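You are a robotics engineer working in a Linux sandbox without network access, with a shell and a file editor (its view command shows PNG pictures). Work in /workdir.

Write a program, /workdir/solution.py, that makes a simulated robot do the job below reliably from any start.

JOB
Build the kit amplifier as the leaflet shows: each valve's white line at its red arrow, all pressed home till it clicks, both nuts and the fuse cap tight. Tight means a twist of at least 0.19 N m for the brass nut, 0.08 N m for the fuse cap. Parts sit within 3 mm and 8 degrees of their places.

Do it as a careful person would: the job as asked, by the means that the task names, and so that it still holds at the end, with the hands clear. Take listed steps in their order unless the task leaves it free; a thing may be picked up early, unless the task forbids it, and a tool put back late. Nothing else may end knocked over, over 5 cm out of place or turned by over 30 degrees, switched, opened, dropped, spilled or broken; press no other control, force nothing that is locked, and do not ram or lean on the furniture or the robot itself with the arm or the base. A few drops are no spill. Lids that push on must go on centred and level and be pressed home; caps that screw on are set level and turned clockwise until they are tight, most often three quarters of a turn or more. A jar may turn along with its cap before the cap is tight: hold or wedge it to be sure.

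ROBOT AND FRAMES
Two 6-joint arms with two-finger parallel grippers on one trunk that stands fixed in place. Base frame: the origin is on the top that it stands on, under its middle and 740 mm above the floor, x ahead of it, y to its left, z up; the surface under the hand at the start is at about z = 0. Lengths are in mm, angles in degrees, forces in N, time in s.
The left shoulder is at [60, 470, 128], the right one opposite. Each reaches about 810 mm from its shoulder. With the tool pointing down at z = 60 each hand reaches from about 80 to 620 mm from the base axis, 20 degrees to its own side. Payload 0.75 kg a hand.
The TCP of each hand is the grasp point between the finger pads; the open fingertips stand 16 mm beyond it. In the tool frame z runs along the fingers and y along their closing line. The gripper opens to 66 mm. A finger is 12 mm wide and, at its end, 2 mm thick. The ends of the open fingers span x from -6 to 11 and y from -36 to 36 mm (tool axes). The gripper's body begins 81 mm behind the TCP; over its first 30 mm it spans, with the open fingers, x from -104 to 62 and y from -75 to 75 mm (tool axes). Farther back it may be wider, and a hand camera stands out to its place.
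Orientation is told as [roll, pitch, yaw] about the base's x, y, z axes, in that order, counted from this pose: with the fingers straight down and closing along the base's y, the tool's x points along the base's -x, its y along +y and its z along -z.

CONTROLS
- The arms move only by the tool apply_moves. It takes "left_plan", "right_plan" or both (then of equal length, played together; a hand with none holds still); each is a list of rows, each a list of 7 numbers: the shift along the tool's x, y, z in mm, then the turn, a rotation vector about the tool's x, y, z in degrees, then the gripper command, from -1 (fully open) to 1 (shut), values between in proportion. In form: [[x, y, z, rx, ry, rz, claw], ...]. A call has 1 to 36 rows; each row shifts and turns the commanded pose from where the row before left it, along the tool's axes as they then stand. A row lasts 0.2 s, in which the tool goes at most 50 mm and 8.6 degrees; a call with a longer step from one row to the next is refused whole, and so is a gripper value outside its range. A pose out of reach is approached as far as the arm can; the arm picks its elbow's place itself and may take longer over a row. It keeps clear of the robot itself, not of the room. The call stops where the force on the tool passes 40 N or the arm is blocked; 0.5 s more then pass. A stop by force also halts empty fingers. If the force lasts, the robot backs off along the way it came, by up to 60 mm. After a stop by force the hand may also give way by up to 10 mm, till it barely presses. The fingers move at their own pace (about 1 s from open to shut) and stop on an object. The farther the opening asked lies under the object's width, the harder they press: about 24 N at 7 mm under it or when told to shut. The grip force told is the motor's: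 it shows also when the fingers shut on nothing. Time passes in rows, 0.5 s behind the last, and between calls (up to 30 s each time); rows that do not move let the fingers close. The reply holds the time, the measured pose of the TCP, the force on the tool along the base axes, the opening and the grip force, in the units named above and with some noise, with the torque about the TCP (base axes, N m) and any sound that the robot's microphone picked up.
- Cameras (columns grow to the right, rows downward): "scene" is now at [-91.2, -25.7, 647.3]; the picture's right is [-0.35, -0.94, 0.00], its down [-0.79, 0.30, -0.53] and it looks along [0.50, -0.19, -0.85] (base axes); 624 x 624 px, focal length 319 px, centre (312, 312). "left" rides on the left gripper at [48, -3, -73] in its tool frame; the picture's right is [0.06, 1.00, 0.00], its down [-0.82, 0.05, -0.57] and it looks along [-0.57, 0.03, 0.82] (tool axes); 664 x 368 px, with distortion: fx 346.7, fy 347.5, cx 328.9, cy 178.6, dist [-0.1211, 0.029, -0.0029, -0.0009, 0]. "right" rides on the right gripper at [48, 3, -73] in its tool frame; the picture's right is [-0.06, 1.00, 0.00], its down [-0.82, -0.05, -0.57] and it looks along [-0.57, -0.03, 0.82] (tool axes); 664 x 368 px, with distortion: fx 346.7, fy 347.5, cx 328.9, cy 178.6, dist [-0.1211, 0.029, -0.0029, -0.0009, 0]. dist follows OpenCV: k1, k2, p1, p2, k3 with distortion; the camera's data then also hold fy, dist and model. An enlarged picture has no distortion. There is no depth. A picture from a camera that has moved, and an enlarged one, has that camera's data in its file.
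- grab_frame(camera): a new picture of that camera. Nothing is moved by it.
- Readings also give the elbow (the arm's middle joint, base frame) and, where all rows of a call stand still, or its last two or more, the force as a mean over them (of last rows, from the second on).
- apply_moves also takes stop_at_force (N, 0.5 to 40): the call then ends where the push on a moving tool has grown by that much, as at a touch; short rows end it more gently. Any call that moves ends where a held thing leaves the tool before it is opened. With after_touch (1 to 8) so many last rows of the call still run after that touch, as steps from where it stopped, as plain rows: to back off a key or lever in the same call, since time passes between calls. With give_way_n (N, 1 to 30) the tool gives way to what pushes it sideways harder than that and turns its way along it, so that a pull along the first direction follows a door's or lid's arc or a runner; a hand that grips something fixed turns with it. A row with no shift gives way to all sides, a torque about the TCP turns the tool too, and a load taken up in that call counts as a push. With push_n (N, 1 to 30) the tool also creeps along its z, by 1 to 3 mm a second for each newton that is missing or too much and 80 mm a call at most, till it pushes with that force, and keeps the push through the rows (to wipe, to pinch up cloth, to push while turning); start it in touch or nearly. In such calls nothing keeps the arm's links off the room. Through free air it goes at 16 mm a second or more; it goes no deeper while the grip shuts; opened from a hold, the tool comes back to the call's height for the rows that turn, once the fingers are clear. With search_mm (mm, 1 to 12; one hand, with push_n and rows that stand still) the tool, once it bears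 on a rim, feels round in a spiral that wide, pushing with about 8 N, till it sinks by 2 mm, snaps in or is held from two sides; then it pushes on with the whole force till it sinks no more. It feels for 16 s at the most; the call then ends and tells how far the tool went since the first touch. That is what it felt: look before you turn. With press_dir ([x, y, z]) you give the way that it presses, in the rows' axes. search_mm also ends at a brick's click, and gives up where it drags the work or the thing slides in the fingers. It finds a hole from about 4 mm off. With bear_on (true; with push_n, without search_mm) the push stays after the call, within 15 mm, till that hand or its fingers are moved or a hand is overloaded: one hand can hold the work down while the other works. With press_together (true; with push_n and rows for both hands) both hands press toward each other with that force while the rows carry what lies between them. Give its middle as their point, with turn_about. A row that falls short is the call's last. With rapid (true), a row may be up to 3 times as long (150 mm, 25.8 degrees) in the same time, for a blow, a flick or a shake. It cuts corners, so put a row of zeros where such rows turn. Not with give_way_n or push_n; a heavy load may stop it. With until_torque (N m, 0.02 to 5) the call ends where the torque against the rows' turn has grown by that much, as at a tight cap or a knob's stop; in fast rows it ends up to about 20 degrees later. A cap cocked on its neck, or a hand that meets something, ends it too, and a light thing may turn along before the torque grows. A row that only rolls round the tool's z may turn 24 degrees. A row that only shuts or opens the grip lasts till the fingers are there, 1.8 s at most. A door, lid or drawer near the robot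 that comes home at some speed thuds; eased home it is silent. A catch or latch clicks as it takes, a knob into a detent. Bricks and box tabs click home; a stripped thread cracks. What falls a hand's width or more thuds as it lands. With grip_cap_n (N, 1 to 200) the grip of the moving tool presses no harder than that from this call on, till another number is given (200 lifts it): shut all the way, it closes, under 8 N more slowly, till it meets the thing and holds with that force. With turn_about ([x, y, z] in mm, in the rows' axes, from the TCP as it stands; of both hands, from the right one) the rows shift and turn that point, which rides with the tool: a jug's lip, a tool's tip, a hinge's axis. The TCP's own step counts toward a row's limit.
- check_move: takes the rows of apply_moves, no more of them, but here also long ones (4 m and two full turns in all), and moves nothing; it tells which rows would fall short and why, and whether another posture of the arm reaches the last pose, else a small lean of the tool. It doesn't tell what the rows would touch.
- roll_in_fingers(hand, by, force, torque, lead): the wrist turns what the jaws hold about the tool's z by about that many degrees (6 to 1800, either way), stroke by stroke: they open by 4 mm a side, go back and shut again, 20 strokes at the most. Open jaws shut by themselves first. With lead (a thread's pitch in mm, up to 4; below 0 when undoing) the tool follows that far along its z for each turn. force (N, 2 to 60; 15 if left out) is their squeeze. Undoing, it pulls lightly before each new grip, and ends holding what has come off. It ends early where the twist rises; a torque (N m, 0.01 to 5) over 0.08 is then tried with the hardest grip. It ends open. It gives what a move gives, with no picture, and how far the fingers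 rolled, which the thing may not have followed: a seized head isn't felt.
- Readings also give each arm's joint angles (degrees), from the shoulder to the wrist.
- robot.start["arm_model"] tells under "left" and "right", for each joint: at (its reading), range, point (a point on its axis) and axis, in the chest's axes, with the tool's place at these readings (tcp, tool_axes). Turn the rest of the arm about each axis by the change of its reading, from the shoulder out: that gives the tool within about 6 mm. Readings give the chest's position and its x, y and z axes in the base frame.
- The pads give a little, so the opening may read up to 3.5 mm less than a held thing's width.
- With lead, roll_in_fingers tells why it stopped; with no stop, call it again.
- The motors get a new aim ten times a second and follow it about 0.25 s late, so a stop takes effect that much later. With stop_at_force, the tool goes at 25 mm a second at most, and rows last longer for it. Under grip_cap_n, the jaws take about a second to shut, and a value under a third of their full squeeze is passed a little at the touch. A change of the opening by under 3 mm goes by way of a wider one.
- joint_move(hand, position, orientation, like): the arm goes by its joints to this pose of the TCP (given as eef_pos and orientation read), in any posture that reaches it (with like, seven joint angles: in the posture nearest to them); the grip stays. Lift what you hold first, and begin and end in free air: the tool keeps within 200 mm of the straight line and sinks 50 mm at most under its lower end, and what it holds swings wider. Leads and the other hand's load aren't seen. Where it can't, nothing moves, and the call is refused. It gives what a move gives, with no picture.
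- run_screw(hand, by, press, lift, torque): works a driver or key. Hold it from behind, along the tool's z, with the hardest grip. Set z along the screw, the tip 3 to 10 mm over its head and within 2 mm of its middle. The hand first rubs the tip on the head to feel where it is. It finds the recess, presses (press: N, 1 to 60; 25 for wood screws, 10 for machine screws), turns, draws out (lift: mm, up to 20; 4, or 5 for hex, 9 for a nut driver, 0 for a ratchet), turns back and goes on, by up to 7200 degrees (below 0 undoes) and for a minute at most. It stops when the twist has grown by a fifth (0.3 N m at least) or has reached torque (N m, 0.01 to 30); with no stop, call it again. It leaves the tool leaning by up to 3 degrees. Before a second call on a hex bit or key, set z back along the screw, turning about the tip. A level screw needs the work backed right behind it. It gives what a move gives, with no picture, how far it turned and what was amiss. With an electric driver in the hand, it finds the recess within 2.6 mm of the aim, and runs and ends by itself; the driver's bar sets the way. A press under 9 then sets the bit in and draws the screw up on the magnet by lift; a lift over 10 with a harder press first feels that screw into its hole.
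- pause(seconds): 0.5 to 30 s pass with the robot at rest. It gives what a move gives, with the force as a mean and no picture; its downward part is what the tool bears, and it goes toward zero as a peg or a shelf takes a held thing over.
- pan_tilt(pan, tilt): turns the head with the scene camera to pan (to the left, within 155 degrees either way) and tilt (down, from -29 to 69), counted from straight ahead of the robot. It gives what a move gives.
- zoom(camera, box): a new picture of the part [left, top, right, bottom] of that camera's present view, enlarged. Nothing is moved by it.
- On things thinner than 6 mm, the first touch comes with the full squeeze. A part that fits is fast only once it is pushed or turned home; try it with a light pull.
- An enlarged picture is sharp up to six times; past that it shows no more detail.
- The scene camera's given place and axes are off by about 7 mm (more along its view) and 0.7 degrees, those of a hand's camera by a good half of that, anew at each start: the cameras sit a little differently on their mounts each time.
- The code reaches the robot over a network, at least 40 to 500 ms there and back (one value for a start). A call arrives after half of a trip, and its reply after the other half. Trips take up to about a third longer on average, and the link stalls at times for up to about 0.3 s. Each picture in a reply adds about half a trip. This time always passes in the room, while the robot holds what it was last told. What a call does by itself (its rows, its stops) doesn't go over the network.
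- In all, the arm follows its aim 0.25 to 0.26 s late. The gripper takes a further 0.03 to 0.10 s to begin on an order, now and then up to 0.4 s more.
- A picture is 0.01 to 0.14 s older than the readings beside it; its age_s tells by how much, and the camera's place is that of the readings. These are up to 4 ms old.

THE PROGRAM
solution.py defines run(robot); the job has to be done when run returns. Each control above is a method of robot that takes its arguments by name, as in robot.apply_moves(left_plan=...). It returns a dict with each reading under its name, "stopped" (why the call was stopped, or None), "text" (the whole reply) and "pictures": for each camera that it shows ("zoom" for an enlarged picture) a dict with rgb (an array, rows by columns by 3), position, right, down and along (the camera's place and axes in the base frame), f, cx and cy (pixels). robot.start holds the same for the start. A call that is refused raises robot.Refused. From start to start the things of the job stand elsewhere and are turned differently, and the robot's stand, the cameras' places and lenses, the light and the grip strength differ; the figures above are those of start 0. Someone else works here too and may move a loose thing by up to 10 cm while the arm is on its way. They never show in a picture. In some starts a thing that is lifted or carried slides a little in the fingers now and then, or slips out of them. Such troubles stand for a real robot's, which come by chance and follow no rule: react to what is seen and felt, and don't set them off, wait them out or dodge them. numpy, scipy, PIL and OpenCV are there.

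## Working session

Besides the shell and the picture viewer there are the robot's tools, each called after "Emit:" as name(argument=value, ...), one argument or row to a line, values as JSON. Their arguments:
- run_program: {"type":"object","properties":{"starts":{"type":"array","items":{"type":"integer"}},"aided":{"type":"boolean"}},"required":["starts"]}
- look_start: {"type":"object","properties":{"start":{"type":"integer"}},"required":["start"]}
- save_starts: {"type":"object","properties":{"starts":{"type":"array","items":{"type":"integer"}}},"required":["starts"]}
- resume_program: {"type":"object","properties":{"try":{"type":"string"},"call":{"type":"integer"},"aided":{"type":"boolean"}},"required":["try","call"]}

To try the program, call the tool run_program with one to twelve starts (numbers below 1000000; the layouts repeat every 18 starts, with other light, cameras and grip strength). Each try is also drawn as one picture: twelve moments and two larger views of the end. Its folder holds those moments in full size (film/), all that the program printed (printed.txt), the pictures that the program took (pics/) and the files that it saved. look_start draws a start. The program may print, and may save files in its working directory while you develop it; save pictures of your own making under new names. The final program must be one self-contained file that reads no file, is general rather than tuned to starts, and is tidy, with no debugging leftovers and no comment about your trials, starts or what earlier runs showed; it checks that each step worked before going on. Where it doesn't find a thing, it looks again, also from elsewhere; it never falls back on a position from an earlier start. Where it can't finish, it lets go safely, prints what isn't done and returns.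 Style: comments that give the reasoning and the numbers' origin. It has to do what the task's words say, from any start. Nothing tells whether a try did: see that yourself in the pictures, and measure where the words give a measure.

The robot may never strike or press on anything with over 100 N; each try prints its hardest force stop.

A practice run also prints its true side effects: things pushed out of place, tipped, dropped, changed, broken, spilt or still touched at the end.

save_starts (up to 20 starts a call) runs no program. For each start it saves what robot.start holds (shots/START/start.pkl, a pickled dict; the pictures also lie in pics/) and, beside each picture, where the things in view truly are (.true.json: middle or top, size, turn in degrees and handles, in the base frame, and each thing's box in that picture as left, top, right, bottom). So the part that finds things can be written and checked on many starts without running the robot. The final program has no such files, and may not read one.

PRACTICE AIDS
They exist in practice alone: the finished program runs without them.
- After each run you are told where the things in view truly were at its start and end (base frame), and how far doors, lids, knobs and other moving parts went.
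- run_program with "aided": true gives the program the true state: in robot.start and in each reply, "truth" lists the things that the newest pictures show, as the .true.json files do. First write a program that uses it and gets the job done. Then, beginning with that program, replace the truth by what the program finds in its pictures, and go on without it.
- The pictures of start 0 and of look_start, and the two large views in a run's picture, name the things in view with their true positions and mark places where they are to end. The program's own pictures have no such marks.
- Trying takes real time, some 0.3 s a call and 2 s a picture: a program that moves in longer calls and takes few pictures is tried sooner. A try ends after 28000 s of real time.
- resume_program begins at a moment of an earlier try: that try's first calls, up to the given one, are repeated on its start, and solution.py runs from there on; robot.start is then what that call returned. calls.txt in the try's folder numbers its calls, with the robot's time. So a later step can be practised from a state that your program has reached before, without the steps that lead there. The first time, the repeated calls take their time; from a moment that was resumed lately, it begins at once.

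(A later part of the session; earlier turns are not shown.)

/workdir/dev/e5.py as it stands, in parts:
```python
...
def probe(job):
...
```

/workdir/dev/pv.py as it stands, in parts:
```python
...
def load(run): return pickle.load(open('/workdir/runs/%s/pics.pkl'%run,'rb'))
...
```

```bash
cd /workdir && cat dev/e5.py dev/hooks.py dev/only.py tmp/ed.py dev/pv.py
```

```text
def _tighten(self, part, grasp, span, opening):
    bench, arm = self.bench, self.arm
    travel, pitch, torque = THREADS[part.kind]
    nut=part.kind is NUT
    span=min(span//45*45,270) if span>=45 else span
    if span==270: grasp=turn(2,-10)@grasp
    log('TIGHTEN',part.kind.name,arm.name,'span',span,'open',opening,'tilt %.0f'%angle(grasp[:3,2],-EZ))
    bench.take_turn(arm); arm.set_opening(opening)
    bench.travel(arm, backed(bench.chassis @ part.seat @ grasp, standoff(part.kind, grasp)))
    start = self.sight_chassis() @ part.seat
    turned=0
    def tell(tag,pic=False):
        r=arm.reply; M=np.array(r[arm.name+'_moment'])@arm.pose[:3,2]
        x=''
        if pic:
            bench.look(arm.name); t=true_of(part.kind,put(inverse(world()),start[:3,3])); x=t and (t['yaw'],t['foot_top_z'],t.get('tilt'))
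        log('   ',tag,'q7 %.1f'%arm.q[5],'M %.2f'%M,'w',arm.width,'g',r[arm.name+'_gripper_force'],'off',(inverse(start)@arm.pose@inverse(grasp))[:3,3],x)
    def grip(pose):
        arm.line(pose@grasp,8); arm.settle(pose@grasp,0.7); arm.jaws(0)
    def back(pose,gone,to=0):
        arm.jaws(opening); arm.sync()
        arm.follow(np.array([arm.reach(pose @ turn(2, -d) @ grasp) for d in np.linspace(gone, to, int(abs(gone-to) / 20) + 2)]))
    for _ in range(30):
        pose = lifted(start, -min(pitch * turned / 360, travel))
        grip(pose); tell('grip')
        fast=nut and turned+span<=1900
        degrees=np.arange(0,span+1,15) if fast else np.arange(0,min(span,90)+1,3)
        path = np.array([arm.reach(lifted(pose, -1 - pitch * d / 360) @ turn(2, -d) @ grasp) for d in degrees])
        stopped = arm.follow(path, touching=True, until_torque=0.12 if nut else 0.06)["stopped"]
        gone = degrees[abs(path - arm.q).sum(1).argmin()]
        turned += gone
        tell('stroke gone %d total %d'%(gone,turned),not fast)
        if stopped:
            for k in range(14):
                arm.send([[0,0,0,0,0,1.0,1.0]]*2+arm.still(1)); tell('  step %d'%k,k%3==0)
                if abs(np.array(arm.reply[arm.name+'_moment'])@arm.pose[:3,2])>(0.45 if nut else 0.3): break
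            else:
                gone=int(np.round(heading((inverse(pose)@arm.pose@inverse(grasp))[:,0])*-1%360)); back(pose,gone); continue
            tell('end',True)
            gone=-heading((inverse(pose)@arm.pose@inverse(grasp))[:,0])%360
            to=gone%45 if nut else 0
            back(pose,gone,to); tell('released',True)
            p2=pose@turn(2,-to); grip(p2); tell('regrip',True)
            path = np.array([arm.reach(p2 @ turn(2, -d) @ grasp) for d in np.arange(0,31,1.5)])
            arm.follow(path, touching=True, until_torque=0.22 if nut else 0.1); tell('second',True)
            arm.jaws(opening); tell('open',True)
            break
        back(pose,gone)
    arm.line(backed(arm.pose, standoff(part.kind, grasp)), 9)
    part.seat = lifted(part.seat, -travel)
Handler.tighten=_tighten
ONLY={9:[0,1],13:[7,8],17:[7,8]}
def probe(job):
    b=job.bench; rb=b.robot; a=b.arms[1]; a.sync(); out=[]
    import re
    for r in (110,125,140,155,170,190,210):
      for pitch in (0,-20,-45,20):
        for yaw in range(-150,151,30):
            T0=shift(*a.shoulder[:2])@turn(2,30)@shift(r,0,10)@turn(1,pitch)@turn(2,yaw)@TOOL_DOWN
            if a.solve(T0) is None: continue
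            T1=lifted(T0,150); st=untwist(inverse(a.command)@T1); d=T1[:3,:3].T@(-10*EZ)
            try: t=rb.check_move(right_plan=[[*map(float,st),-0.3]]+[[*map(float,d),0,0,0,-0.3]]*15)['text']
            except Exception as e: t=str(e)
            out.append((r,pitch,yaw,T0,t))
    pickle.dump(out,open('probe.pkl','wb'))
if START==4: Job.build=probe
_steps2=steps
def steps():
    s=_steps2()
    for st in s:
        if st.kind in(TRANSFORMER,NUT): st.places=st.places[1:]
    return s
import pickle, time, traceback, sys, os, inspect
np.set_printoptions(precision=1, suppress=True, linewidth=220)
START=int(os.getcwd().split('start')[-1]) if 'start' in os.path.basename(os.getcwd()) else -1
LOG=open('log.txt','w')
def log(*a): print('%6.1f'%SPY.t,'#%d'%SPY.n,*a,file=LOG,flush=True)
TN={TRANSFORMER:'output transformer',CAPACITOR:'plug-in capacitor'}
class Spy:
    """dev only: logs every call"""
    def __init__(s, robot):
        s._r=robot; s.start=robot.start; s.Refused=robot.Refused; s.log=[]; s.n=0; s.truth=robot.start.get('truth') or []; s.t=0; s.pics=[]; s.bench=None
    def __getattr__(s, name):
        def call(**kw):
            try: r=getattr(s._r,name)(**kw)
            except s.Refused as e: log('REFUSED',name,str(e)[:200]); raise
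            s.n+=1; s.t=r.get('t',s.t)
            if r.get('pictures'): s.truth=r.get('truth') or []
            s.log.append(dict(n=s.n,name=name,kw=kw,by=[f.f_code.co_name for f in frames()][:7],r={k:v for k,v in r.items() if k not in('pictures','truth','text')}))
            extra=[l.split('; the commanded')[0] for l in r['text'].split('\n') if not l.startswith(('t:','left_','right_','chest','head pan','left joints','right joints','taken')) and 'it has an f' not in l and l.strip()]
            if extra and name not in('grab_frame','zoom'): log('      [%s]'%name,' | '.join(extra))
            return r
        return call
def frames():
    f=sys._getframe(2)
    while f: yield f; f=f.f_back
def true_of(kind,near):
    c=[t for t in SPY.truth if t['name']==TN.get(kind,kind.name)]
    t=min(c,key=lambda t:length(np.array(t['centre'])-near),default=None)
    return t if t and length(np.array(t['centre'])-near)<120 else None
def world():
    """true frame -> my frame, by the chassis"""
    c=[t for t in SPY.truth if 'chassis' in t['name']]
    if c: SPY.W=SPY.bench.chassis@inverse(shift(*c[0]['centre'][:2])@turn(2,c[0]['yaw']))
    return getattr(SPY,'W',np.eye(4))
def vs_truth(kind,pose):
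    W=world(); c=put(pose,kind.middle); t=true_of(kind,put(inverse(W),c))
    if not t: return 'no truth'
    return 'true-mine %s yaw %.0f tilt %s z %s'%(put(W,t['centre'])-c,wrap(t['yaw']+heading(W[:,0])-heading(pose[:,0])),t.get('tilt'),t.get('foot_top_z'))
def hook(cls,name,before=None,after=None):
    f=getattr(cls,name)
    def g(self,*a,**k):
        x=before(self,*a,**k) if before else None
        r=f(self,*a,**k)
        if after: after(self,r,x,*a,**k)
        return r
    g.__code__=g.__code__.replace(co_name='_'); setattr(cls,name,g)
def keep_view(b,v,x,pic,cam):
    by=[f.f_code.co_name for f in frames() if f.f_code.co_name not in('_','look','close_look')]
    SPY.pics.append(dict(n=SPY.n,t=SPY.t,p={**{k:q for k,q in pic.items() if k!='rgb'},'png':cv2.imencode('.webp',pic['rgb'],[cv2.IMWRITE_WEBP_QUALITY,95])[1]},cam=cam,pose=v.pose,tag=by[0],by=by[:4],chassis=b.chassis,tool={a.name:(a.pose,a.width) for a in b.arms},truth=SPY.truth,
        parts=[(KINDS.index(p.kind),p.pose,p in b.mounted) for p in b.parts()]))
hook(Bench,'view',after=keep_view)
def looked(h,r,x,part,pose,spread,reach,camera=None):
    v,seen=r; p=SPY.pics[-1]; p.update(kind=KINDS.index(part.kind),guess=pose,spread=spread,seen=seen.pose,score=seen.score)
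    d=untwist(inverse(h.arm.pose)@seen.pose@shift(*part.kind.middle))[:3]-untwist(inverse(h.arm.pose)@pose@shift(*part.kind.middle))[:3]
    log('   look',p['tag'],'%.2f'%seen.score,'moved(tool)',d,'turn %.1f'%angle(pose[:3,2],seen.pose[:3,2]),'w',h.arm.width,vs_truth(part.kind,seen.pose))
hook(Handler,'close_look',after=looked)
hook(Bench,'fit_chassis',before=lambda b,*a,**k:b.chassis,after=lambda b,f,x,v,*a,**k:log('   chassis',v.camera,'sup %.2f hits %d'%(f.support,f.hits),untwist(inverse(x)@f.pose),'' if f.sound else 'UNSOUND',a,k.get('learn','')))
hook(Handler,'pick',before=lambda h,p,g,o:log('PICK',p.kind.name,h.arm.name,'at',p.centre,'lean %.0f'%lean(p.pose),'tilt %.0f'%angle(g[:3,2],-EZ),'open',o,'score %.2f'%p.score))
hook(Handler,'set_down',before=lambda h,p:(log('SET DOWN',p[:3,3]),h.arm.load)[1],after=lambda h,r,p,pose:h.close_look(p,p.pose,ENLARGED*np.array([6,6,.5,.2,.2,.1]),8) if EXTRA else None)
def mounted(h,r,p,place):
    h.bench.parts(); log('   mounted',vs_truth(p.kind,p.pose),'likeness %.2f'%likeness([LASTVIEW[0]],p.kind,p.pose,h.bench.solids(p)))
LASTVIEW=[None]; hook(Bench,'look',after=lambda b,v,x,*a,**k:LASTVIEW.__setitem__(0,v))
hook(Handler,'mount',before=lambda h,pl:(log('MOUNT',pl.kind.name,pl.seat[:2,3]),h.arm.load)[1],after=mounted)
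SEAT=[None]
def state(a,tag):
    r=a.reply; n=a.name
    log('    ',tag,untwist(inverse(SEAT[0])@a.pose@a.hold) if a.load and SEAT[0] is not None else '','F',r.get(n+'_mean force',r[n+'_wrist_force']),r[n+'_moment'],'w',a.width,'' if a.synced else 'unsynced')
hook(Handler,'insert',before=lambda h,s,pl:SEAT.__setitem__(0,s),after=lambda h,r,x,s,pl:(log('   inserted',r,h.arm.sounds,'tool lean %.0f'%angle(h.arm.pose[:3,2],-EZ)),SEAT.__setitem__(0,None)))
hook(Handler,'hover',before=lambda h,*a:SPY.n,after=lambda h,r,n,*a:state(h.arm,'hover(%d)'%(SPY.n-n)) if SEAT[0] is not None else None)
hook(Handler,'lower',after=lambda h,r,x,p,ht,st,touching=True:state(h.arm,'lower %.0f'%ht) if touching else None)
hook(Arm,'press',after=lambda a,r,x,f,*aa,**k:state(a,'press %d %s'%(f,k or '')))
hook(Handler,'find_line',after=lambda h,r,x:log('   line',h.arm.load.marked))
_agreed=agreed_line
def agreed_line(c):
    r=_agreed(c); log('     contrast max %.0f at %d ->'%(np.nanmax(c[-1]),np.nanargmax(c[-1])) if np.isfinite(c[-1]).any() else 'nan',r); return r
hook(Handler,'press_home',before=lambda h,p,g:log('PRESS HOME',p.kind.name,h.arm.name),after=lambda h,r,x,p,g:log('   pressed %.1f'%r,h.arm.sounds))
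def turned(a,r,q0,path,**k):
    if 'until_torque' in k: log('    stroke',len(path),'q7 %.0f -> %.0f'%(q0[5],a.q[5]),'M',r[a.name+'_moment'],'F',r[a.name+'_wrist_force'],'w',a.width,'off',(a.pose-a.pose_at(path[0]))[:3,3])
hook(Arm,'follow',before=lambda a,*x,**k:a.q,after=lambda a,r,q0,path,*x,**k:turned(a,r,q0,path,**k))
hook(Handler,'tighten',before=lambda h,p,g,s,o:log('TIGHTEN',p.kind.name,h.arm.name,'span',s,'open',o,'tilt %.0f'%angle(g[:3,2],-EZ)),after=lambda h,r,x,p,*a:(h.bench.parts(),h.bench.look(h.arm.name),log('   tightened',vs_truth(p.kind,p.pose))) if EXTRA else None)
hook(Bench,'survey',before=lambda b:log('SURVEY'),after=lambda b,r,x:log('   missing',[k.name for k in b.missing()],'racks',len(b.racks),'leaflets',len(b.leaflets),'fallen',[p.kind.name for p in b.loose if not p.upright],'min score %.2f'%min([p.score for p in b.loose]+[1])))
hook(Bench,'search',before=lambda b,k:log('SEARCH',k.name))
hook(Job,'recover',before=lambda j,s:log('RECOVER',repr(sys.exc_info()[1]),[f.name for f in traceback.extract_tb(sys.exc_info()[2]) if f.name!='_']))
hook(Bench,'__init__',after=lambda b,r,x,robot:setattr(SPY,'bench',b))
EXTRA=False; ONLY={}
_steps=steps
def steps():
    return [s for i,s in enumerate(_steps()) if i in ONLY.get(START,range(99))]
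_run=run
def run(robot):
    global SPY
    SPY=Spy(robot); T=time.time(); C=time.process_time()
    try: _run(SPY)
    except Exception: traceback.print_exc(file=sys.stdout); traceback.print_exc(file=LOG)
    try:
        b=SPY.bench; b.look('scene',put(b.chassis,rectangle(-150,150,-95,95,80,30)[:,:3]),30)
        for p in b.mounted: log('END',p.kind.name,vs_truth(p.kind,b.chassis@p.seat))
    except Exception: traceback.print_exc(file=LOG)
    pickle.dump(SPY.log,open('calls.pkl','wb')); pickle.dump(SPY.pics,open('pics.pkl','wb')); print('real %.0f cpu %.0f sim %.0f calls %d'%(time.time()-T,time.process_time()-C,SPY.t,SPY.n))
ONLY={9:[0,1],10:[2,3,6],13:[4,5],14:[7,8,9,10]}
def sub(p,a,b):
    s=open(p).read(); assert s.count(a)==1,(p,a,s.count(a)); open(p,'w').write(s.replace(a,b))
def span(p,a,b,new):
    s=open(p).read(); i=s.index(a); j=s.index(b,i) if b else len(s); open(p,'w').write(s[:i]+new+s[j:])
G,ED,CH,P,FU,FI,A,R,B,PL,H,J=['/workdir/src/%s.py'%n for n in '10_geometry 20_edges 30_chassis 35_parts 37_furniture 38_finding 40_arm 50_room 60_bench 70_plan 75_handling 80_job'.split()]
"""pv.py RUN n n n : montage of logged pictures with the fits drawn"""
import sys; sys.path[:0]=['/workdir/dev']
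from data import *
def load(run): return pickle.load(open('/workdir/runs/%s/pics.pkl'%run,'rb'))
def pview(p):
    pic=dict(p['p']); pic['rgb']=cv2.imdecode(pic['png'],1); v=mkview(pic,p['cam'],p['pose'])
    for name,(pose,w) in p['tool'].items():
        if p['cam'] in('scene',name):
            for h in hand_pieces(w)[:None if p['cam']=='scene' else 4]: v.cover(put(pose,corners(h)))
    return v
def render(p,dots=True):
    v=pview(p); img=v.rgb.copy()
    if dots:
        cs,_=cv2.findContours(v.covered,cv2.RETR_LIST,cv2.CHAIN_APPROX_SIMPLE); cv2.drawContours(img,cs,-1,(0,120,255),1)
        if 'seen' in p:
            k=KINDS[p['kind']]
            for pose,col in((p['guess'],(255,0,255)),(p['seen'],(0,255,0))):
                px,_=in_picture(v,moved(pose,k.outline(put(inverse(pose),v.eye))))
                for q in px[v.shows(px,0)]: cv2.circle(img,tuple(map(int,q.round())),1,col,-1)
        else: img=draw(v,moved(p['chassis'],chassis_outline(put(inverse(p['chassis']),v.eye))),img)
    cv2.putText(img,'%d %s'%(p['n'],p['tag']),(5,15),0,.5,(255,255,0),1); return img
if __name__=='__main__':
    P=load(sys.argv[1]); dots=not os.environ.get('RAW'); ims=[render([p for p in P if p['n']==int(n)][-1],dots) for n in sys.argv[2:]]
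    mont(ims,'/workdir/tmp/v.png',min(len(ims),int(os.environ.get('COLS',2))),float(os.environ.get('SC',1)))
```

```bash
cd /workdir && for s in 9:200 17:160 13:180; do echo "== start ${s%:*}"; awk -v n=${s#*:} '{x=$2; sub("#","",x); if (x+0>=n) print}' runs/018_start${s%:*}/log.txt | cut -c1-210 | grep -v "stroke [0-9]* q7" | head -70; done
```

```text
== start 9
 428.6 #200       step 12 q7 -75.0 M -0.07 w 22.8 g 32.7 off [-0.4  0.1 -6.4] (167.0, [95.0, 108.0], 0)
 430.7 #201       step 13 q7 -73.0 M -0.11 w 22.8 g 33.1 off [-0.3  0.2 -6.4] 
 444.2 #210     grip q7 -103.0 M -0.03 w 24.5 g 33.1 off [-0.4  0.  -4.7] 
 452.1 #212     stroke gone 90 total 1983 q7 -13.0 M -0.02 w 24.5 g 32.9 off [ 0.  -0.3 -5. ] (74.0, [94.0, 107.0], 0)
 461.2 #217     grip q7 -103.1 M -0.02 w 24.5 g 32.9 off [-0.8 -0.4 -4.9] 
 470.8 #219     stroke gone 90 total 2073 q7 -13.5 M -0.14 w 24.5 g 32.8 off [-0.9 -0.  -5.2] (-16.0, [94.0, 107.0], 0)
 478.6 #223     grip q7 -103.3 M 0.01 w 24.5 g 33.4 off [-0.6 -0.1 -5.8] 
 480.1 #224       [apply_moves] stopped in row 3 (right hand): the torque grew by the amount asked
 480.1 #225     stroke gone 0 total 2073 q7 -102.1 M 0.12 w 24.5 g 32.7 off [-0.5 -0.  -5.8] (-17.0, [94.0, 107.0], 0)
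 482.3 #227       step 0 q7 -100.8 M -0.08 w 24.5 g 32.8 off [-0.5 -0.1 -5.8] (-18.0, [94.0, 107.0], 0)
 484.4 #228       step 1 q7 -99.0 M -0.09 w 24.5 g 32.9 off [-0.5 -0.1 -5.8] 
 485.9 #229       step 2 q7 -96.8 M -0.09 w 24.5 g 33.5 off [-0.5 -0.1 -5.8] 
 487.4 #231       step 3 q7 -94.8 M -0.08 w 24.5 g 33.0 off [-0.5 -0.1 -5.8] (-24.0, [94.0, 107.0], 0)
 489.5 #232       step 4 q7 -92.9 M -0.12 w 24.5 g 33.4 off [-0.6 -0.1 -5.8] 
 490.9 #233       step 5 q7 -91.2 M -0.11 w 24.5 g 32.9 off [-0.5 -0.1 -5.8] 
 492.4 #235       step 6 q7 -89.2 M -0.12 w 24.5 g 33.4 off [-0.5 -0.1 -5.8] (-30.0, [94.0, 107.0], 0)
 494.6 #236       step 7 q7 -87.0 M -0.06 w 24.5 g 33.0 off [-0.5 -0.1 -5.8] 
 496.1 #237       step 8 q7 -85.2 M -0.09 w 24.5 g 32.6 off [-0.5 -0.1 -5.8] 
 497.6 #239       step 9 q7 -82.5 M -0.13 w 24.5 g 33.3 off [-0.5 -0.1 -5.8] (-36.0, [94.0, 107.0], 0)
 499.7 #240       step 10 q7 -81.2 M -0.11 w 24.5 g 32.5 off [-0.5 -0.1 -5.9] 
 501.2 #241       step 11 q7 -78.9 M -0.07 w 24.5 g 33.3 off [-0.5 -0.1 -5.9] 
 502.7 #243       step 12 q7 -77.0 M -0.10 w 24.5 g 33.3 off [-0.5 -0.1 -5.9] (-42.0, [94.0, 107.0], 0)
 504.9 #244       step 13 q7 -74.9 M -0.13 w 24.5 g 33.0 off [-0.5 -0.1 -5.9] 
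 512.5 #249     grip q7 -103.1 M 0.02 w 24.3 g 33.1 off [-0.2  0.3 -6.1] 
 520.8 #250       [apply_moves] stopped in row 21 (right hand): the torque grew by the amount asked
 520.8 #251     stroke gone 54 total 2127 q7 -47.6 M 0.14 w 23.1 g 33.2 off [ 0.7 -0.1 -6.3] (-82.0, [94.0, 107.0], 0)
 522.9 #253       step 0 q7 -47.1 M -0.42 w 23.1 g 33.0 off [ 0.9 -0.  -6.3] (-82.0, [94.0, 107.0], 0)
 525.0 #254       step 1 q7 -45.1 M -0.46 w 23.1 g 32.9 off [ 1.  -0.1 -6.3] 
 525.0 #255     end q7 -45.1 M -0.46 w 23.1 g 32.9 off [ 1.  -0.1 -6.3] (-83.0, [94.0, 107.0], 0)
 530.4 #259     released q7 -90.4 M 0.06 w 43.5 g 0.2 off [ 0.3 -0.5 -6.3] (-84.0, [94.0, 107.0], 0)
 535.4 #263     regrip q7 -90.5 M -0.07 w 22.9 g 32.8 off [-0.3  0.2 -6.2] (-84.0, [94.0, 107.0], 0)
 537.6 #264       [apply_moves] stopped in row 4 (right hand): the torque grew by the amount asked
 537.6 #265     second q7 -89.9 M 0.11 w 23.1 g 33.0 off [-0.3  0.2 -6.2] (-85.0, [94.0, 107.0], 0)
 539.5 #267     open q7 -90.3 M 0.09 w 43.3 g 0.0 off [-0.6  0.5 -6.2] (-85.0, [94.0, 107.0], 0)
 548.7 #271 END transformer true-mine [ 1. -0. -0.] yaw 50 tilt 0 z [50.0, 94.0]
 548.7 #271 END brass nut true-mine [-0.   0.  -0.5] yaw 5 tilt 0 z [94.0, 107.0]
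== start 17
 279.8 #161     grip q7 -104.3 M -0.00 w 20.2 g 29.7 off [ 0.  -0.3 -0.4] 
 281.1 #162       [apply_moves] stopped in row 3 (right hand): the torque grew by the amount asked
 281.1 #163     stroke gone 0 total 282 q7 -103.2 M 0.11 w 20.2 g 30.0 off [ 0.  -0.2 -0.5] (144.0, [61.0, 91.0], 0)
 282.8 #165       step 0 q7 -101.9 M -0.14 w 20.2 g 30.1 off [ 0.1 -0.3 -0.5] (142.0, [61.0, 91.0], 0)
 284.5 #166       step 1 q7 -99.9 M -0.12 w 20.2 g 30.0 off [ 0.2 -0.2 -0.5] 
 285.8 #167       step 2 q7 -98.2 M -0.15 w 20.2 g 29.9 off [ 0.2 -0.3 -0.5] 
 287.1 #169       step 3 q7 -96.0 M -0.11 w 20.2 g 30.8 off [ 0.1 -0.2 -0.5] (136.0, [61.0, 91.0], 0)
 288.8 #170       step 4 q7 -94.0 M -0.11 w 20.2 g 30.4 off [ 0.2 -0.2 -0.5] 
 290.1 #171       step 5 q7 -91.6 M -0.08 w 20.2 g 30.1 off [ 0.1 -0.2 -0.5] 
 291.5 #173       step 6 q7 -89.7 M -0.13 w 20.2 g 30.3 off [ 0.1 -0.2 -0.5] (130.0, [61.0, 91.0], 0)
 293.2 #174       step 7 q7 -87.7 M -0.12 w 20.2 g 29.9 off [ 0.1 -0.3 -0.5] 
 294.5 #175       step 8 q7 -85.8 M -0.09 w 20.2 g 29.7 off [ 0.2 -0.3 -0.6] 
 295.8 #177       step 9 q7 -84.1 M -0.12 w 20.2 g 30.0 off [ 0.1 -0.2 -0.6] (125.0, [61.0, 91.0], 0)
 297.5 #178       step 10 q7 -81.9 M -0.12 w 20.2 g 29.6 off [ 0.2 -0.2 -0.5] 
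 298.8 #179       step 11 q7 -80.1 M -0.10 w 20.2 g 30.2 off [ 0.1 -0.3 -0.5] 
 300.1 #181       step 12 q7 -78.1 M -0.13 w 20.2 g 30.3 off [ 0.2 -0.3 -0.5] (119.0, [61.0, 91.0], 0)
 301.8 #182       step 13 q7 -76.0 M -0.15 w 20.2 g 29.8 off [ 0.1 -0.2 -0.6] 
 310.0 #188     grip q7 -104.3 M -0.04 w 20.3 g 29.8 off [-0.2  0.  -1.4] 
 318.1 #189       [apply_moves] stopped in row 33 (right hand): the torque grew by the amount asked
 318.1 #190     stroke gone 90 total 372 q7 -14.3 M -0.02 w 20.3 g 30.0 off [ 0.4  0.2 -1.6] (27.0, [61.0, 91.0], 0)
 319.8 #192       step 0 q7 -13.3 M -0.13 w 20.3 g 29.9 off [ 0.3  0.1 -1.7] (25.0, [61.0, 91.0], 0)
 321.5 #193       step 1 q7 -11.2 M -0.09 w 20.3 g 29.8 off [ 0.4  0.1 -1.6] 
 322.8 #194       step 2 q7 -9.0 M -0.10 w 20.3 g 29.7 off [ 0.3  0.1 -1.7] 
 324.2 #196       step 3 q7 -7.3 M -0.12 w 20.3 g 30.5 off [ 0.3  0.1 -1.6] (19.0, [61.0, 91.0], 0)
 325.9 #197       step 4 q7 -5.1 M -0.14 w 20.3 g 30.4 off [ 0.4 -0.  -1.6] 
 327.2 #198       step 5 q7 -3.0 M -0.10 w 20.3 g 30.4 off [ 0.3 -0.  -1.7] 
 328.5 #200       step 6 q7 -1.2 M -0.11 w 20.3 g 30.3 off [ 0.4 -0.  -1.6] (13.0, [61.0, 91.0], 0)
 330.2 #201       step 7 q7 0.8 M -0.12 w 20.3 g 30.4 off [ 0.3 -0.  -1.7] 
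 331.5 #202       step 8 q7 3.0 M -0.15 w 20.3 g 30.0 off [ 0.3 -0.  -1.7] 
 332.9 #204       step 9 q7 4.7 M -0.15 w 20.3 g 29.7 off [ 0.4 -0.  -1.6] (7.0, [61.0, 91.0], 0)
 334.5 #205       step 10 q7 6.9 M -0.13 w 20.3 g 30.0 off [ 0.4 -0.  -1.6] 
 335.9 #206       step 11 q7 9.2 M -0.09 w 20.3 g 29.7 off [ 0.3  0.  -1.6] 
 337.4 #208       step 12 q7 11.1 M -0.11 w 20.3 g 30.0 off [ 0.3 -0.  -1.8] (1.0, [61.0, 91.0], 0)
 339.1 #209       step 13 q7 12.8 M -0.14 w 20.3 g 29.4 off [ 0.3 -0.1 -1.7] 
 349.5 #216     grip q7 -104.5 M -0.04 w 20.6 g 30.3 off [-0.4 -0.  -3.6] 
 362.0 #218     stroke gone 90 total 462 q7 -14.1 M -0.06 w 20.2 g 29.9 off [ 0.3  0.  -3.8] (-94.0, [60.0, 90.0], 0)
 369.1 #222     grip q7 -104.1 M -0.01 w 20.3 g 29.8 off [-0.5  0.  -2.4] 
 376.5 #224     stroke gone 90 total 552 q7 -14.2 M 0.00 w 20.3 g 30.2 off [ 0.5  0.1 -2.7] (176.0, [60.0, 90.0], 0)
 384.0 #228     grip q7 -104.1 M -0.05 w 20.4 g 29.9 off [-0.1 -0.3 -2.5] 
 393.3 #230     stroke gone 90 total 642 q7 -14.2 M -0.20 w 20.4 g 29.8 off [-2.4 -3.5 -3. ] (118.0, [60.0, 90.0], 0)
 400.8 #234     grip q7 -104.1 M -0.06 w 20.3 g 30.2 off [ 0.1 -0.4 -3.4] 
 402.2 #235       [apply_moves] stopped in row 4 (right hand): the torque grew by the amount asked
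 402.2 #236     stroke gone 3 total 645 q7 -102.5 M 0.23 w 20.6 g 30.0 off [-0.2 -0.2 -3.5] (118.0, [60.0, 90.0], 0)
 403.9 #238       step 0 q7 -102.1 M -0.41 w 20.6 g 30.2 off [-0.2 -0.2 -3.5] (118.0, [60.0, 90.0], 0)
 403.9 #239     end q7 -102.1 M -0.41 w 20.6 g 30.2 off [-0.2 -0.2 -3.5] (118.0, [60.0, 90.0], 0)
 408.2 #243     released q7 -103.8 M 0.09 w 39.3 g 0.0 off [-1.1 -0.3 -4.5] (118.0, [60.0, 90.0], 0)
 411.2 #246     regrip q7 -104.3 M -0.05 w 20.5 g 29.7 off [-0.5  0.2 -4.3] (118.0, [60.0, 90.0], 0)
 412.9 #247       [apply_moves] stopped in row 3 (right hand): the torque grew by the amount asked
 412.9 #248     second q7 -103.6 M 0.08 w 20.5 g 29.7 off [-0.5  0.2 -4.3] (118.0, [60.0, 90.0], 0)
 414.6 #250     open q7 -103.8 M 0.08 w 40.6 g 0.1 off [-0.5  0.2 -4.3] (118.0, [60.0, 90.0], 0)
 423.5 #254 END fuse no truth
 423.5 #254 END fuse cap true-mine [0.5 0.7 2. ] yaw 113 tilt 0 z [60.0, 90.0]
== start 13
 306.9 #180       step 10 q7 -85.2 M -0.12 w 20.8 g 27.5 off [ 0.2  0.2 -1.2] 
 308.3 #181       step 11 q7 -83.2 M -0.14 w 20.8 g 27.9 off [ 0.2  0.2 -1.2] 
 309.7 #183       step 12 q7 -80.8 M -0.08 w 20.8 g 28.4 off [ 0.4  0.2 -1.2] (-57.0, [62.0, 92.0], 0)
 311.7 #184       step 13 q7 -79.4 M -0.16 w 20.8 g 28.4 off [ 0.4  0.1 -1.2] 
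 320.2 #190     grip q7 -112.1 M 0.02 w 20.6 g 27.8 off [-0.4 -0.  -0.8] 
 321.6 #191       [apply_moves] stopped in row 3 (right hand): the torque grew by the amount asked
 321.6 #192     stroke gone 0 total 189 q7 -110.6 M 0.14 w 20.6 g 27.8 off [-0.3  0.  -0.9] (-60.0, [62.0, 92.0], 0)
 323.6 #194       step 0 q7 -109.7 M -0.11 w 20.6 g 27.7 off [-0.3 -0.  -0.9] (-61.0, [62.0, 92.0], 0)
 325.6 #195       step 1 q7 -107.8 M -0.16 w 20.6 g 28.2 off [-0.2 -0.  -0.9] 
 327.0 #196       step 2 q7 -105.5 M -0.14 w 20.6 g 28.4 off [-0.2 -0.  -0.9] 
 328.4 #198       step 3 q7 -103.4 M -0.13 w 20.6 g 28.1 off [-0.2 -0.  -0.9] (-67.0, [62.0, 92.0], 0)
 330.3 #199       step 4 q7 -101.8 M -0.13 w 20.6 g 28.2 off [-0.2 -0.1 -0.9] 
 331.8 #200       step 5 q7 -99.5 M -0.09 w 20.6 g 27.5 off [-0.1 -0.1 -0.9] 
 333.2 #202       step 6 q7 -97.8 M -0.18 w 20.6 g 28.3 off [-0.1 -0.  -0.9] (-73.0, [62.0, 92.0], 0)
 335.1 #203       step 7 q7 -95.8 M -0.12 w 20.6 g 28.4 off [-0.1 -0.1 -0.9] 
 336.5 #204       step 8 q7 -93.7 M -0.13 w 20.6 g 28.3 off [ 0.  -0.1 -0.9] 
 337.9 #206       step 9 q7 -91.7 M -0.13 w 20.6 g 28.0 off [-0.  -0.1 -1. ] (-79.0, [62.0, 92.0], 0)
 339.9 #207       step 10 q7 -89.4 M -0.13 w 20.6 g 28.2 off [ 0.  -0.1 -1. ] 
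 341.3 #208       step 11 q7 -87.5 M -0.10 w 20.6 g 28.4 off [ 0.1 -0.1 -0.9] 
 342.7 #210       step 12 q7 -85.5 M -0.15 w 20.6 g 27.8 off [ 0.2 -0.2 -1. ] (-85.0, [62.0, 92.0], 0)
 344.6 #211       step 13 q7 -84.0 M -0.14 w 20.6 g 27.7 off [ 0.2 -0.2 -1. ] 
 351.9 #216     grip q7 -111.7 M 0.09 w 20.7 g 27.4 off [-0.3 -0.3 -1. ] 
 365.4 #218     stroke gone 90 total 279 q7 -21.9 M 0.06 w 20.7 g 27.8 off [ 0.3 -0.8 -1.4] (-177.0, [61.0, 91.0], 0)
 373.0 #222     grip q7 -111.5 M 0.10 w 20.8 g 28.0 off [-0.2  0.4 -1.8] 
 380.4 #224     stroke gone 90 total 369 q7 -22.1 M -0.06 w 20.8 g 28.0 off [ 0.2 -0.9 -2.2] (93.0, [61.0, 91.0], 0)
 390.6 #230     grip q7 -111.9 M 0.01 w 20.6 g 27.9 off [-0.4 -0.3 -1.1] 
 397.3 #231       [apply_moves] stopped in row 13 (right hand): the torque grew by the amount asked
 397.3 #232     stroke gone 33 total 402 q7 -79.7 M 0.15 w 20.6 g 27.7 off [-0.  -0.5 -1.3] (60.0, [61.0, 91.0], 0)
 399.2 #234       step 0 q7 -78.3 M -0.16 w 20.6 g 28.3 off [-0.  -0.5 -1.3] (59.0, [61.0, 91.0], 0)
 401.2 #235       step 1 q7 -76.6 M -0.11 w 20.6 g 28.2 off [-0.  -0.5 -1.3] 
 402.6 #236       step 2 q7 -74.5 M -0.10 w 20.6 g 28.3 off [ 0.  -0.5 -1.3] 
 404.0 #238       step 3 q7 -72.4 M -0.17 w 20.6 g 27.9 off [-0.  -0.5 -1.3] (53.0, [61.0, 91.0], 0)
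 406.0 #239       step 4 q7 -70.4 M -0.11 w 20.6 g 27.8 off [ 0.1 -0.5 -1.3] 
 407.4 #240       step 5 q7 -68.5 M -0.15 w 20.6 g 27.5 off [ 0.1 -0.6 -1.3] 
 408.8 #242       step 6 q7 -66.5 M -0.15 w 20.6 g 27.3 off [ 0.1 -0.6 -1.3] (47.0, [61.0, 91.0], 0)
 410.7 #243       step 7 q7 -64.6 M -0.15 w 20.6 g 27.8 off [ 0.1 -0.6 -1.3] 
 412.1 #244       step 8 q7 -62.4 M -0.12 w 20.6 g 28.3 off [ 0.1 -0.6 -1.4] 
 413.6 #246       step 9 q7 -60.7 M -0.18 w 20.6 g 27.3 off [ 0.1 -0.6 -1.3] (41.0, [61.0, 91.0], 0)
 415.5 #247       step 10 q7 -58.7 M -0.12 w 20.6 g 27.7 off [ 0.1 -0.6 -1.4] 
 416.9 #248       step 11 q7 -56.3 M -0.09 w 20.6 g 27.9 off [ 0.3 -0.7 -1.3] 
 418.4 #250       step 12 q7 -54.6 M -0.16 w 20.6 g 28.3 off [ 0.1 -0.7 -1.4] (35.0, [61.0, 91.0], 0)
 420.3 #251       step 13 q7 -52.5 M -0.06 w 20.6 g 28.1 off [ 0.2 -0.8 -1.4] 
 427.8 #256     grip q7 -112.3 M -0.13 w 20.6 g 27.9 off [-0.5  0.1 -1.9] 
 435.6 #258     stroke gone 90 total 492 q7 -22.5 M -0.17 w 20.8 g 28.3 off [ 0.3 -1.  -2.6] (-58.0, [60.0, 90.0], 0)
 451.5 #268     grip q7 -111.8 M 0.01 w 20.6 g 28.5 off [-0.3  0.3 -3.3] 
 464.9 #270     stroke gone 90 total 582 q7 -22.1 M -0.22 w 20.6 g 27.8 off [ 1.2 -1.  -3.6] (-146.0, [60.0, 90.0], 0)
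 473.5 #275     grip q7 -111.9 M 0.08 w 20.7 g 28.1 off [-0.5 -0.  -3.3] 
 477.5 #276       [apply_moves] stopped in row 11 (right hand): the torque grew by the amount asked
 477.5 #277     stroke gone 27 total 609 q7 -85.0 M 0.18 w 20.4 g 28.1 off [ 0.2  0.4 -3.2] (-146.0, [60.0, 90.0], 0)
 479.5 #279       step 0 q7 -84.4 M -0.36 w 20.4 g 27.8 off [ 0.3  0.6 -3.2] (-146.0, [60.0, 90.0], 0)
 479.5 #280     end q7 -84.4 M -0.36 w 20.4 g 27.8 off [ 0.3  0.6 -3.2] (-146.0, [60.0, 90.0], 0)
 484.8 #284     released q7 -111.8 M 0.10 w 39.8 g 0.0 off [ 0.2 -0.6 -3.4] (-146.0, [60.0, 90.0], 0)
 488.2 #287     regrip q7 -111.8 M -0.01 w 20.9 g 28.2 off [-0.3 -0.6 -3.3] (-146.0, [60.0, 90.0], 0)
 494.2 #288       [apply_moves] stopped in row 16 (right hand): the torque grew by the amount asked
 494.2 #289     second q7 -90.8 M 0.10 w 20.3 g 28.2 off [-0.2 -0.5 -3. ] (-146.0, [60.0, 90.0], 0)
 495.9 #291     open q7 -90.9 M 0.06 w 40.3 g 0.0 off [-0.6 -0.4 -2.9] (-146.0, [60.0, 90.0], 0)
 505.4 #295 END fuse no truth
 505.4 #295 END fuse cap true-mine [-0.1  0.4  2. ] yaw -59 tilt 0 z [60.0, 90.0]
```

```bash
cd /workdir && ls runs/018_start17 runs/018_start4; cat runs/018_start17/printed.txt | head -30; python3 - <<'E'
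import pickle,re,collections
P=pickle.load(open('runs/018_start4/probe.pkl','rb'))
print(len(P))
c=collections.Counter(re.sub(r'[-\d.]+','N',p[4])[:300] for p in P)
for k,v in c.most_common(8): print(v,repr(k))
print(P[0][:3],P[0][4])
E
```

```text
runs/018_start17:
calls.pkl
calls.txt
film
film.png
log.txt
pics
pics.pkl
printed.txt
solution.py

runs/018_start4:
calls.pkl
calls.txt
film
film.png
log.txt
pics
pics.pkl
printed.txt
probe.pkl
solution.py
real 927 cpu 23 sim 424 calls 254
187
70 'every row is in reach'
30 "right hand would fall short: row N, N, N, N, N, N, N, N, N (row N: the arm would meet the robot's body; short by N mm and N degrees; no clear posture reaches the last pose from here)"
19 "right hand would fall short: row N, N, N, N, N, N, N, N (row N: the arm would meet the robot's body; short by N mm and N degrees; no clear posture reaches the last pose from here)"
14 "right hand would fall short: row N, N, N, N, N (row N: the arm would meet the robot's body; short by N mm and N degrees; no clear posture reaches the last pose from here; it does with the tool turned by [N, N, N] degrees about the base axes)"
11 "right hand would fall short: row N, N, N, N, N, N, N, N (row N: the arm would meet the robot's body; short by N mm and N degrees; no clear posture reaches the last pose from here; it does with the tool turned by [N, N, N] degrees about the base axes)"
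11 "right hand would fall short: row N, N, N (row N: the arm would meet the robot's body; short by N mm and N degrees; no clear posture reaches the last pose from here; it does with the tool turned by [N, N, N] degrees about the base axes)"
6 "right hand would fall short: row N, N, N, N, N, N, N, N, N, N (row N: the arm would meet the robot's body; short by N mm and N degrees; no clear posture reaches the last pose from here)"
6 "right hand would fall short: row N, N, N, N, N, N (row N: the arm would meet the robot's body; short by N mm and N degrees; no clear posture reaches the last pose from here; it does with the tool turned by [N, N, N] degrees about the base axes)"
(110, 0, -150) right hand would fall short: row 8, 9, 10, 11, 12, 13, 14, 15, 16 (row 8: the arm would meet the robot's body; short by 11.0 mm and 0.0 degrees; no clear posture reaches the last pose from here)
```

```bash
cd /workdir && cat src/35_parts.py src/30_chassis.py | cut -c1-170
```

```text
# ---------------------------------------------------------------------------------------------
# The parts. Each is round about its z axis, which runs from its foot to its top. A valve's white
# line faces its -y and a knob's pointer its +y, so that when seated they have the chassis's axes.
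# ---------------------------------------------------------------------------------------------

class Kind:
    """What a kind of part looks like.

    profile: (radius, height) from the foot up. rings: the circles that show as edges.
    opaque: drums (radius, foot, top) that hide what is behind them.
    paints: bands (radius, height, radius, height) with their colour.
    dome: the profile of the mirror inside a valve's top.
    """

    def __init__(self, name, count, profile, rings, opaque, paints, dome=()):
        self.name, self.count, self.paints = name, count, paints
        self.profile = np.array(profile, float)
        self.radius, self.height = self.profile.max(0)
        self.middle, self.outlines = self.height / 2 * EZ, {}
        spacing = np.clip(self.height / 30, 1.5, 2.5)
        self.opaque = [Solid(shift(z=foot + 0.2), top - foot - 0.4, r - 0.4)
                       for r, foot, top in opaque]
        self.rings = np.vstack([arc(0, 0, z, r, int(6.3 * r / spacing) + 2) for r, z in rings])
        sides, bends = [], []
        for line in filter(len, (profile, dome)):
            line = np.array([(0, line[0][1]), *line, (0, line[-1][1])], float)
            ways = unit(np.diff(line, axis=0))
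            sides += [stroke((*a, 0), (*b, 0), int(length(b - a) / spacing + 0.7))[:, [0, 1, 3, 4]]
                      for a, b in zip(line, line[1:]) if b[1] > a[1]]
            for (r, z), below, above in zip(line[1:], ways, ways[1:]):
                if (r, z) not in rings and below[0] * above[1] > below[1] * above[0]:
                    rows = arc(0, 0, z, r, int(6.3 * r / spacing) + 2)
                    normals = [way[1] * unit(rows[:, :3] * (1, 1, 0)) - way[0] * EZ
                               for way in (below, above)]
                    bends.append(np.hstack([rows, *normals]))
        self.sides, self.bends = np.vstack(sides), np.vstack(bends + [np.zeros((0, 12))])
        self.points = np.vstack([arc(0, 0, z, np.interp(z, *self.profile.T[::-1]), 12)[:, :3]
                                 for z in np.linspace(0, self.height, int(self.height / 7) + 2)])

    def outline(self, eye):
        """The edges seen from a point in the part's frame. Those from 2 degrees and a tenth of
        the distance away are as good, and the part is round, so each is worked out only once."""
        way = eye - self.middle
        key = round(heading((length(way[:2]), way[2])) / 2), round(10 * np.log(length(way)))
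        if key not in self.outlines:
            self.outlines[key] = self.edges_from(
                self.middle + put(turn(1, -2 * key[0]), np.exp(key[1] / 10) * EX))
        return moved(turn(2, heading(way)), self.outlines[key])

    def edges_from(self, eye):
        sight = eye - self.bends[:, :3]
        grazed = (sight * self.bends[:, 6:9]).sum(1) * (sight * self.bends[:, 9:]).sum(1) < 0
        edges = [self.rings, self.bends[grazed, :6]]
        # A side is seen edge-on where its normal stands square to the line of sight.
        r, z, outward, upward = self.sides.T
        cosine = (r + outward / upward * (eye[2] - z)) / max(length(eye[:2]), 1e-6)
        for sign in (-1, 1):
            a = np.arctan2(eye[1], eye[0]) + sign * np.arccos(np.clip(cosine, -1, 1))
            c, s = np.cos(a), np.sin(a)
            edges.append(np.stack([r * c, r * s, z, outward * c, outward * s, upward], 1)
                         [abs(cosine) < 0.97])
        edges = np.vstack(edges)
        # Foreshortened edges keep a fitting share of their samples, spread by the golden ratio.
        share = length(np.cross(edges[:, 3:], unit(eye - edges[:, :3])))
        return unhidden(edges[np.arange(len(edges)) * 0.618 % 1 < share], eye, self.opaque)

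    def solid(self, pose):
        return Solid(pose, self.height, self.radius)

    def painted(self, eye):
        """For each paint, points of it that face the eye."""
        for (r0, z0, r1, z1), colour in self.paints:
            points = np.vstack([arc(0, 0, z0 + k * (z1 - z0), r0 + k * (r1 - r0), 24)[:, :3]
                                for k in (0.2, 0.5, 0.8)])
            normals = unit(points * (1, 1, 0)) * (z1 - z0) - EZ * (r1 - r0)
            facing = (unit(normals) * unit(eye - points)).sum(1) > 0.2
            yield unhidden(points[facing], eye, self.opaque), colour


# A colour is a range of log(red / green), log(blue / green) and log(brightness), wide enough for
# sun and shade and for the cameras' colour casts.
DARK = (-0.35, 0.4), (-0.5, 0.3), (0, 4.2)
SLATE = (-0.2, 0.1), (-0.1, 0.18), (3.2, 4.8)
WHITE = (-0.18, 0.16), (-0.18, 0.12), (4.3, 6)
CREAM = (-0.13, 0.12), (-0.24, 0.02), (4.85, 6)
PALE = (-0.18, 0.3), (-0.45, 0.12), (4.2, 6)
GOLD = (-0.05, 0.33), (-1.15, -0.6), (3.8, 5.6)
COPPER = (0.45, 0.8), (-1.25, -0.45), (3.4, 4.8)
RED = (0.8, 2), (-0.55, 0.3), (2.8, 4.8)
BRICK = (0.45, 2), (-0.4, 0.3), (2.8, 4.8)
BLUE = (-0.8, 0.1), (0.25, 0.8), (3.3, 5.1)
WOOD = (0.05, 0.32), (-0.5, -0.1), (4, 5.4)
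PLAIN = SLATE, CREAM, GOLD, BLUE

TRANSFORMER = Kind("transformer", 2, [(27.5, 0), (27.5, 41.5), (25.5, 44)],
                   [(27.5, 0), (27.5, 7.8), (27.5, 14), (26.5, 43), (3.3, 44)], [(27.5, 0, 42)],
                   [((27.5, 16, 27.5, 40), DARK), ((24, 44, 6, 44), SLATE)])
NUT = Kind("brass nut", 2, [(7.8, 0), (7.8, 4), (12.5, 4), (12.5, 13)],
           [(12.5, 4), (12.5, 13), (3, 13)], [(12.5, 4, 13)], [((11.5, 13, 4, 13), GOLD), ((8.5, 4, 11.5, 4), GOLD)])
CAPACITOR = Kind("capacitor", 2, [(8, 0), (8, 8), (14, 8), (14, 58)],
                 [(14, 8), (14, 13.2), (14, 16.4), (14, 58), (11.5, 58)], [(14, 8, 58)],
                 [((14, 20, 14, 55), BLUE), ((10, 58, 1, 58), WHITE)])
RECTIFIER = Kind("rectifier valve", 1,
                 [(9.3, 0), (9.3, 10), (16, 10), (16, 28.5), (13.5, 28.5), (18.3, 63), (13, 82),
                  (12.7, 94), (10, 98), (3, 102)],
                 [(16, 10), (16, 28.5), (11.6, 38), (11.6, 81.5), (11, 92.5)],
                 [(16, 10, 28.5), (6, 38, 81), (11.6, 81, 82), (11, 92.5, 95.5), (8, 95, 98)],
                 [((16, 12, 16, 27), BRICK)],
                 [(11, 92.5), (9.8, 96), (3.5, 99)])
POWER_VALVE = Kind("power valve", 2,
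                   [(9.3, 0), (9.3, 10), (16, 10), (16, 28.3), (14.6, 28.3), (14.6, 83), (12.5, 90),
                    (4, 95)],
                   [(16, 10), (16, 28.3), (11.9, 37), (11.9, 76.3), (11.2, 85.5)],
                   [(16, 10, 28.3), (6, 37, 76), (11.9, 75.8, 76.8), (11.2, 85.5, 88), (8, 88, 91)],
                   [((16, 12, 16, 27), DARK)],
                   [(11.2, 85.5), (9, 89.5), (3, 92)])
SMALL_VALVE = Kind("small valve", 2,
                   [(5.6, 0), (5.6, 7), (10.3, 7), (10.4, 49), (7.5, 54.5), (2, 57)],
                   [(10.3, 7), (10.2, 12), (8.4, 18), (8.4, 44.7), (8.2, 46.8)],
                   [(10.2, 7, 12), (4.5, 18, 44), (8.4, 44.2, 45.2), (8.2, 46.8, 50), (6, 50, 52.5)],
                   [((10.2, 7.5, 10.2, 11.5), DARK)],
                   [(8.2, 46.8), (7.4, 50.5), (2, 53.7)])
SHIELD = Kind("valve shield", 2, [(14.1, 0), (14.1, 48)],
              [(14.1, 0), (14.1, 10.5), (14.1, 37.7), (14.1, 48), (12, 48)], [(14.1, 0, 48)],
              [((14.1, 12, 14.1, 47), COPPER)])
FUSE = Kind("fuse", 1, [(3.1, 0), (3.1, 32)], [(3.1, 26.3), (3.1, 32), (3.1, 5.5), (3.1, 0)], [(3.1, 0, 32)],
            [((3, 15, 3, 26), WHITE)])
FUSE_CAP = Kind("fuse cap", 1, [(11, 0), (11, 30)], [(11, 0), (11, 30)], [(11, 0, 30)],
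                [((11, 3, 11, 27), DARK), ((10, 30, 1, 30), SLATE)])
JEWEL = Kind("lamp lens", 1, [(9, 0), (9, 11), (4, 17)], [(9, 0), (9, 11)], [(9, 0, 11), (6, 11, 14)],
             [((8.5, 11.5, 4, 17), RED), ((9, 1, 9, 10), RED)])
KNOB = Kind("pointer knob", 2, [(14, 0), (13.3, 16.5), (11.5, 18.7)], [(14, 0), (12.5, 17.7)],
            [(13.4, 0, 17)], [((11, 18.7, 2, 18.7), CREAM), ((14, 1, 13.4, 16), PALE)])
KINDS = [TRANSFORMER, NUT, CAPACITOR, RECTIFIER, SMALL_VALVE, SHIELD, POWER_VALVE, FUSE, FUSE_CAP,
         JEWEL, KNOB]


# ---------------------------------------------------------------------------------------------
# The chassis. Its frame lies on the table under its middle, x along it, y toward the back row.
# All sizes of the kit were measured in camera pictures taken from several sides.
# ---------------------------------------------------------------------------------------------

PLATE = 50.0
STUDS = [(-113, 58), (113, 58)]
CAPACITOR_SOCKETS = [(-53, 62), (53, 62)]
RECTIFIER_SOCKET = (0, 56)
POWER_SOCKETS = [(-100, -12), (100, -12)]
SMALL_SOCKETS = [(-35, -8), (35, -8)]
SHAFTS = [(-30, -66), (30, -66)]
LAMP, FUSE_HOLDER = (-115, -68), (115, -68)

# Sockets: place, outer radius, height, radius of the hole, distance of the red arrow's tip.
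SOCKETS = ([(at, 14.75, 8.7, 8.4, None) for at in CAPACITOR_SOCKETS]
           + [(at, 17.9, 10.7, 9.5, 21.1) for at in POWER_SOCKETS + [RECTIFIER_SOCKET]]
           + [(at, 11.4, 7.7, 6.0, 14.5) for at in SMALL_SOCKETS])


def flat_marks():
    """Edges of the chassis that look the same from every side."""
    edges = [arc(*LAMP, 51.5, 9.5, 16), arc(*LAMP, 61, 4.6, 12),
             arc(*FUSE_HOLDER, 68, 6.5, 12), arc(*FUSE_HOLDER, 68, 3.7, 8)]
    edges += [stroke((x + s * 5.2, y - 2.5, 52), (x + s * 5.2, y + 2.5, 52), 3)
              for x, y in SHAFTS for s in (-1, 1)]
    for (x, y), radius, height, hole, arrow in SOCKETS:
        edges.append(arc(x, y, PLATE + height, radius, int(2 * radius)))
        edges.append(arc(x, y, PLATE + height, hole, 14, *((-30, 210) if arrow else (0, 360))))
        if arrow:
            tip, left, right = [(x + dx, y - arrow - dy, PLATE)
                                for dx, dy in ((0, 0), (-3.26, 5.3), (3.26, 5.3))]
            edges += [stroke(tip, left, 3), stroke(left, right, 3), stroke(right, tip, 3)]
    for side in (-1, 1):
        edges += [arc(side * 142.8, y, PLATE + 0.5, 2.1, 6) for y in (-88.4, 14.9, 88.4)]
        edges += [stroke((side * 149.8, -90, PLATE), (side * 149.8, 90, PLATE), 16),
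                  stroke((-145, side * 94.6, PLATE), (145, side * 94.6, PLATE), 24)]
    return np.vstack(edges)


FLAT_MARKS = flat_marks()


def chassis_outline(eye):
    """The bare chassis's edges as seen from a point in its own frame."""
    edges = [FLAT_MARKS]
    for at, radius in [s[:2] for s in SOCKETS] + [(FUSE_HOLDER, 10.3)]:
        facing = heading(eye[:2] - at)
        edges.append(arc(*at, PLATE, radius, 10, facing - 60, facing + 60))
    for at in STUDS:
        across = 2.93 * unit(np.cross(eye - (*at, 0), EZ))
        edges += [stroke((*at, PLATE + 5) + s * across, (*at, 90) + s * across, 8) for s in (-1, 1)]
    return np.vstack(edges)


def chassis_candidates(view):
    """Rough poses of the chassis, the likeliest first, by matching a sketch of its top."""
    step = 2.5
    x, y = np.meshgrid(np.arange(-100, 650, step), np.arange(-560, 460, step))
    pixels = view.project(np.stack([x, y, 0 * x + PLATE + 8], -1))
    top = view.sample(pixels, cv2.GaussianBlur(view.tone, (0, 0), 0.4 * step * view.scale(300 * EX)))
    # The blue channel sets the grey plate off against the wood; fine detail counts most.
    top = top[..., 2] - 0.7 * cv2.GaussianBlur(top[..., 2], (0, 0), 6)
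    side = 2 * int(185 / step) + 1
    sketch = np.zeros((side, side), np.float32)

    def spot(at):
        return tuple(int(round(16 * (v / step + side // 2))) for v in at)

    cv2.rectangle(sketch, spot((-150, -95)), spot((150, 95)), 0.5, -1, shift=4)
    for at, radius, _, hole, arrow in SOCKETS:
        shade = 0.0 if not arrow else 0.35 if at == RECTIFIER_SOCKET else 1.0
        cv2.circle(sketch, spot(at), int(16 * radius / step), shade, -1, shift=4)
        cv2.circle(sketch, spot(at), int(16 * hole / step), -0.2, -1, shift=4)
    cv2.circle(sketch, spot(FUSE_HOLDER), int(16 * 10 / step), -0.2, -1, shift=4)
    sketch = cv2.GaussianBlur(sketch, (0, 0), 0.8)
    sketch -= 0.7 * cv2.GaussianBlur(sketch, (0, 0), 6)
    found = []
    for yaw in range(0, 360, 3):
        turned = cv2.warpAffine(sketch, cv2.getRotationMatrix2D((side // 2,) * 2, -yaw, 1),
                                (side, side))
        _, score, _, (i, j) = cv2.minMaxLoc(cv2.matchTemplate(top, turned, cv2.TM_CCORR))
        middle = j + side // 2, i + side // 2
        found.append((score, shift(x[middle], y[middle]) @ turn(2, yaw)))
    return [pose for _, pose in sorted(found, key=lambda entry: -entry[0])[:4]]
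```

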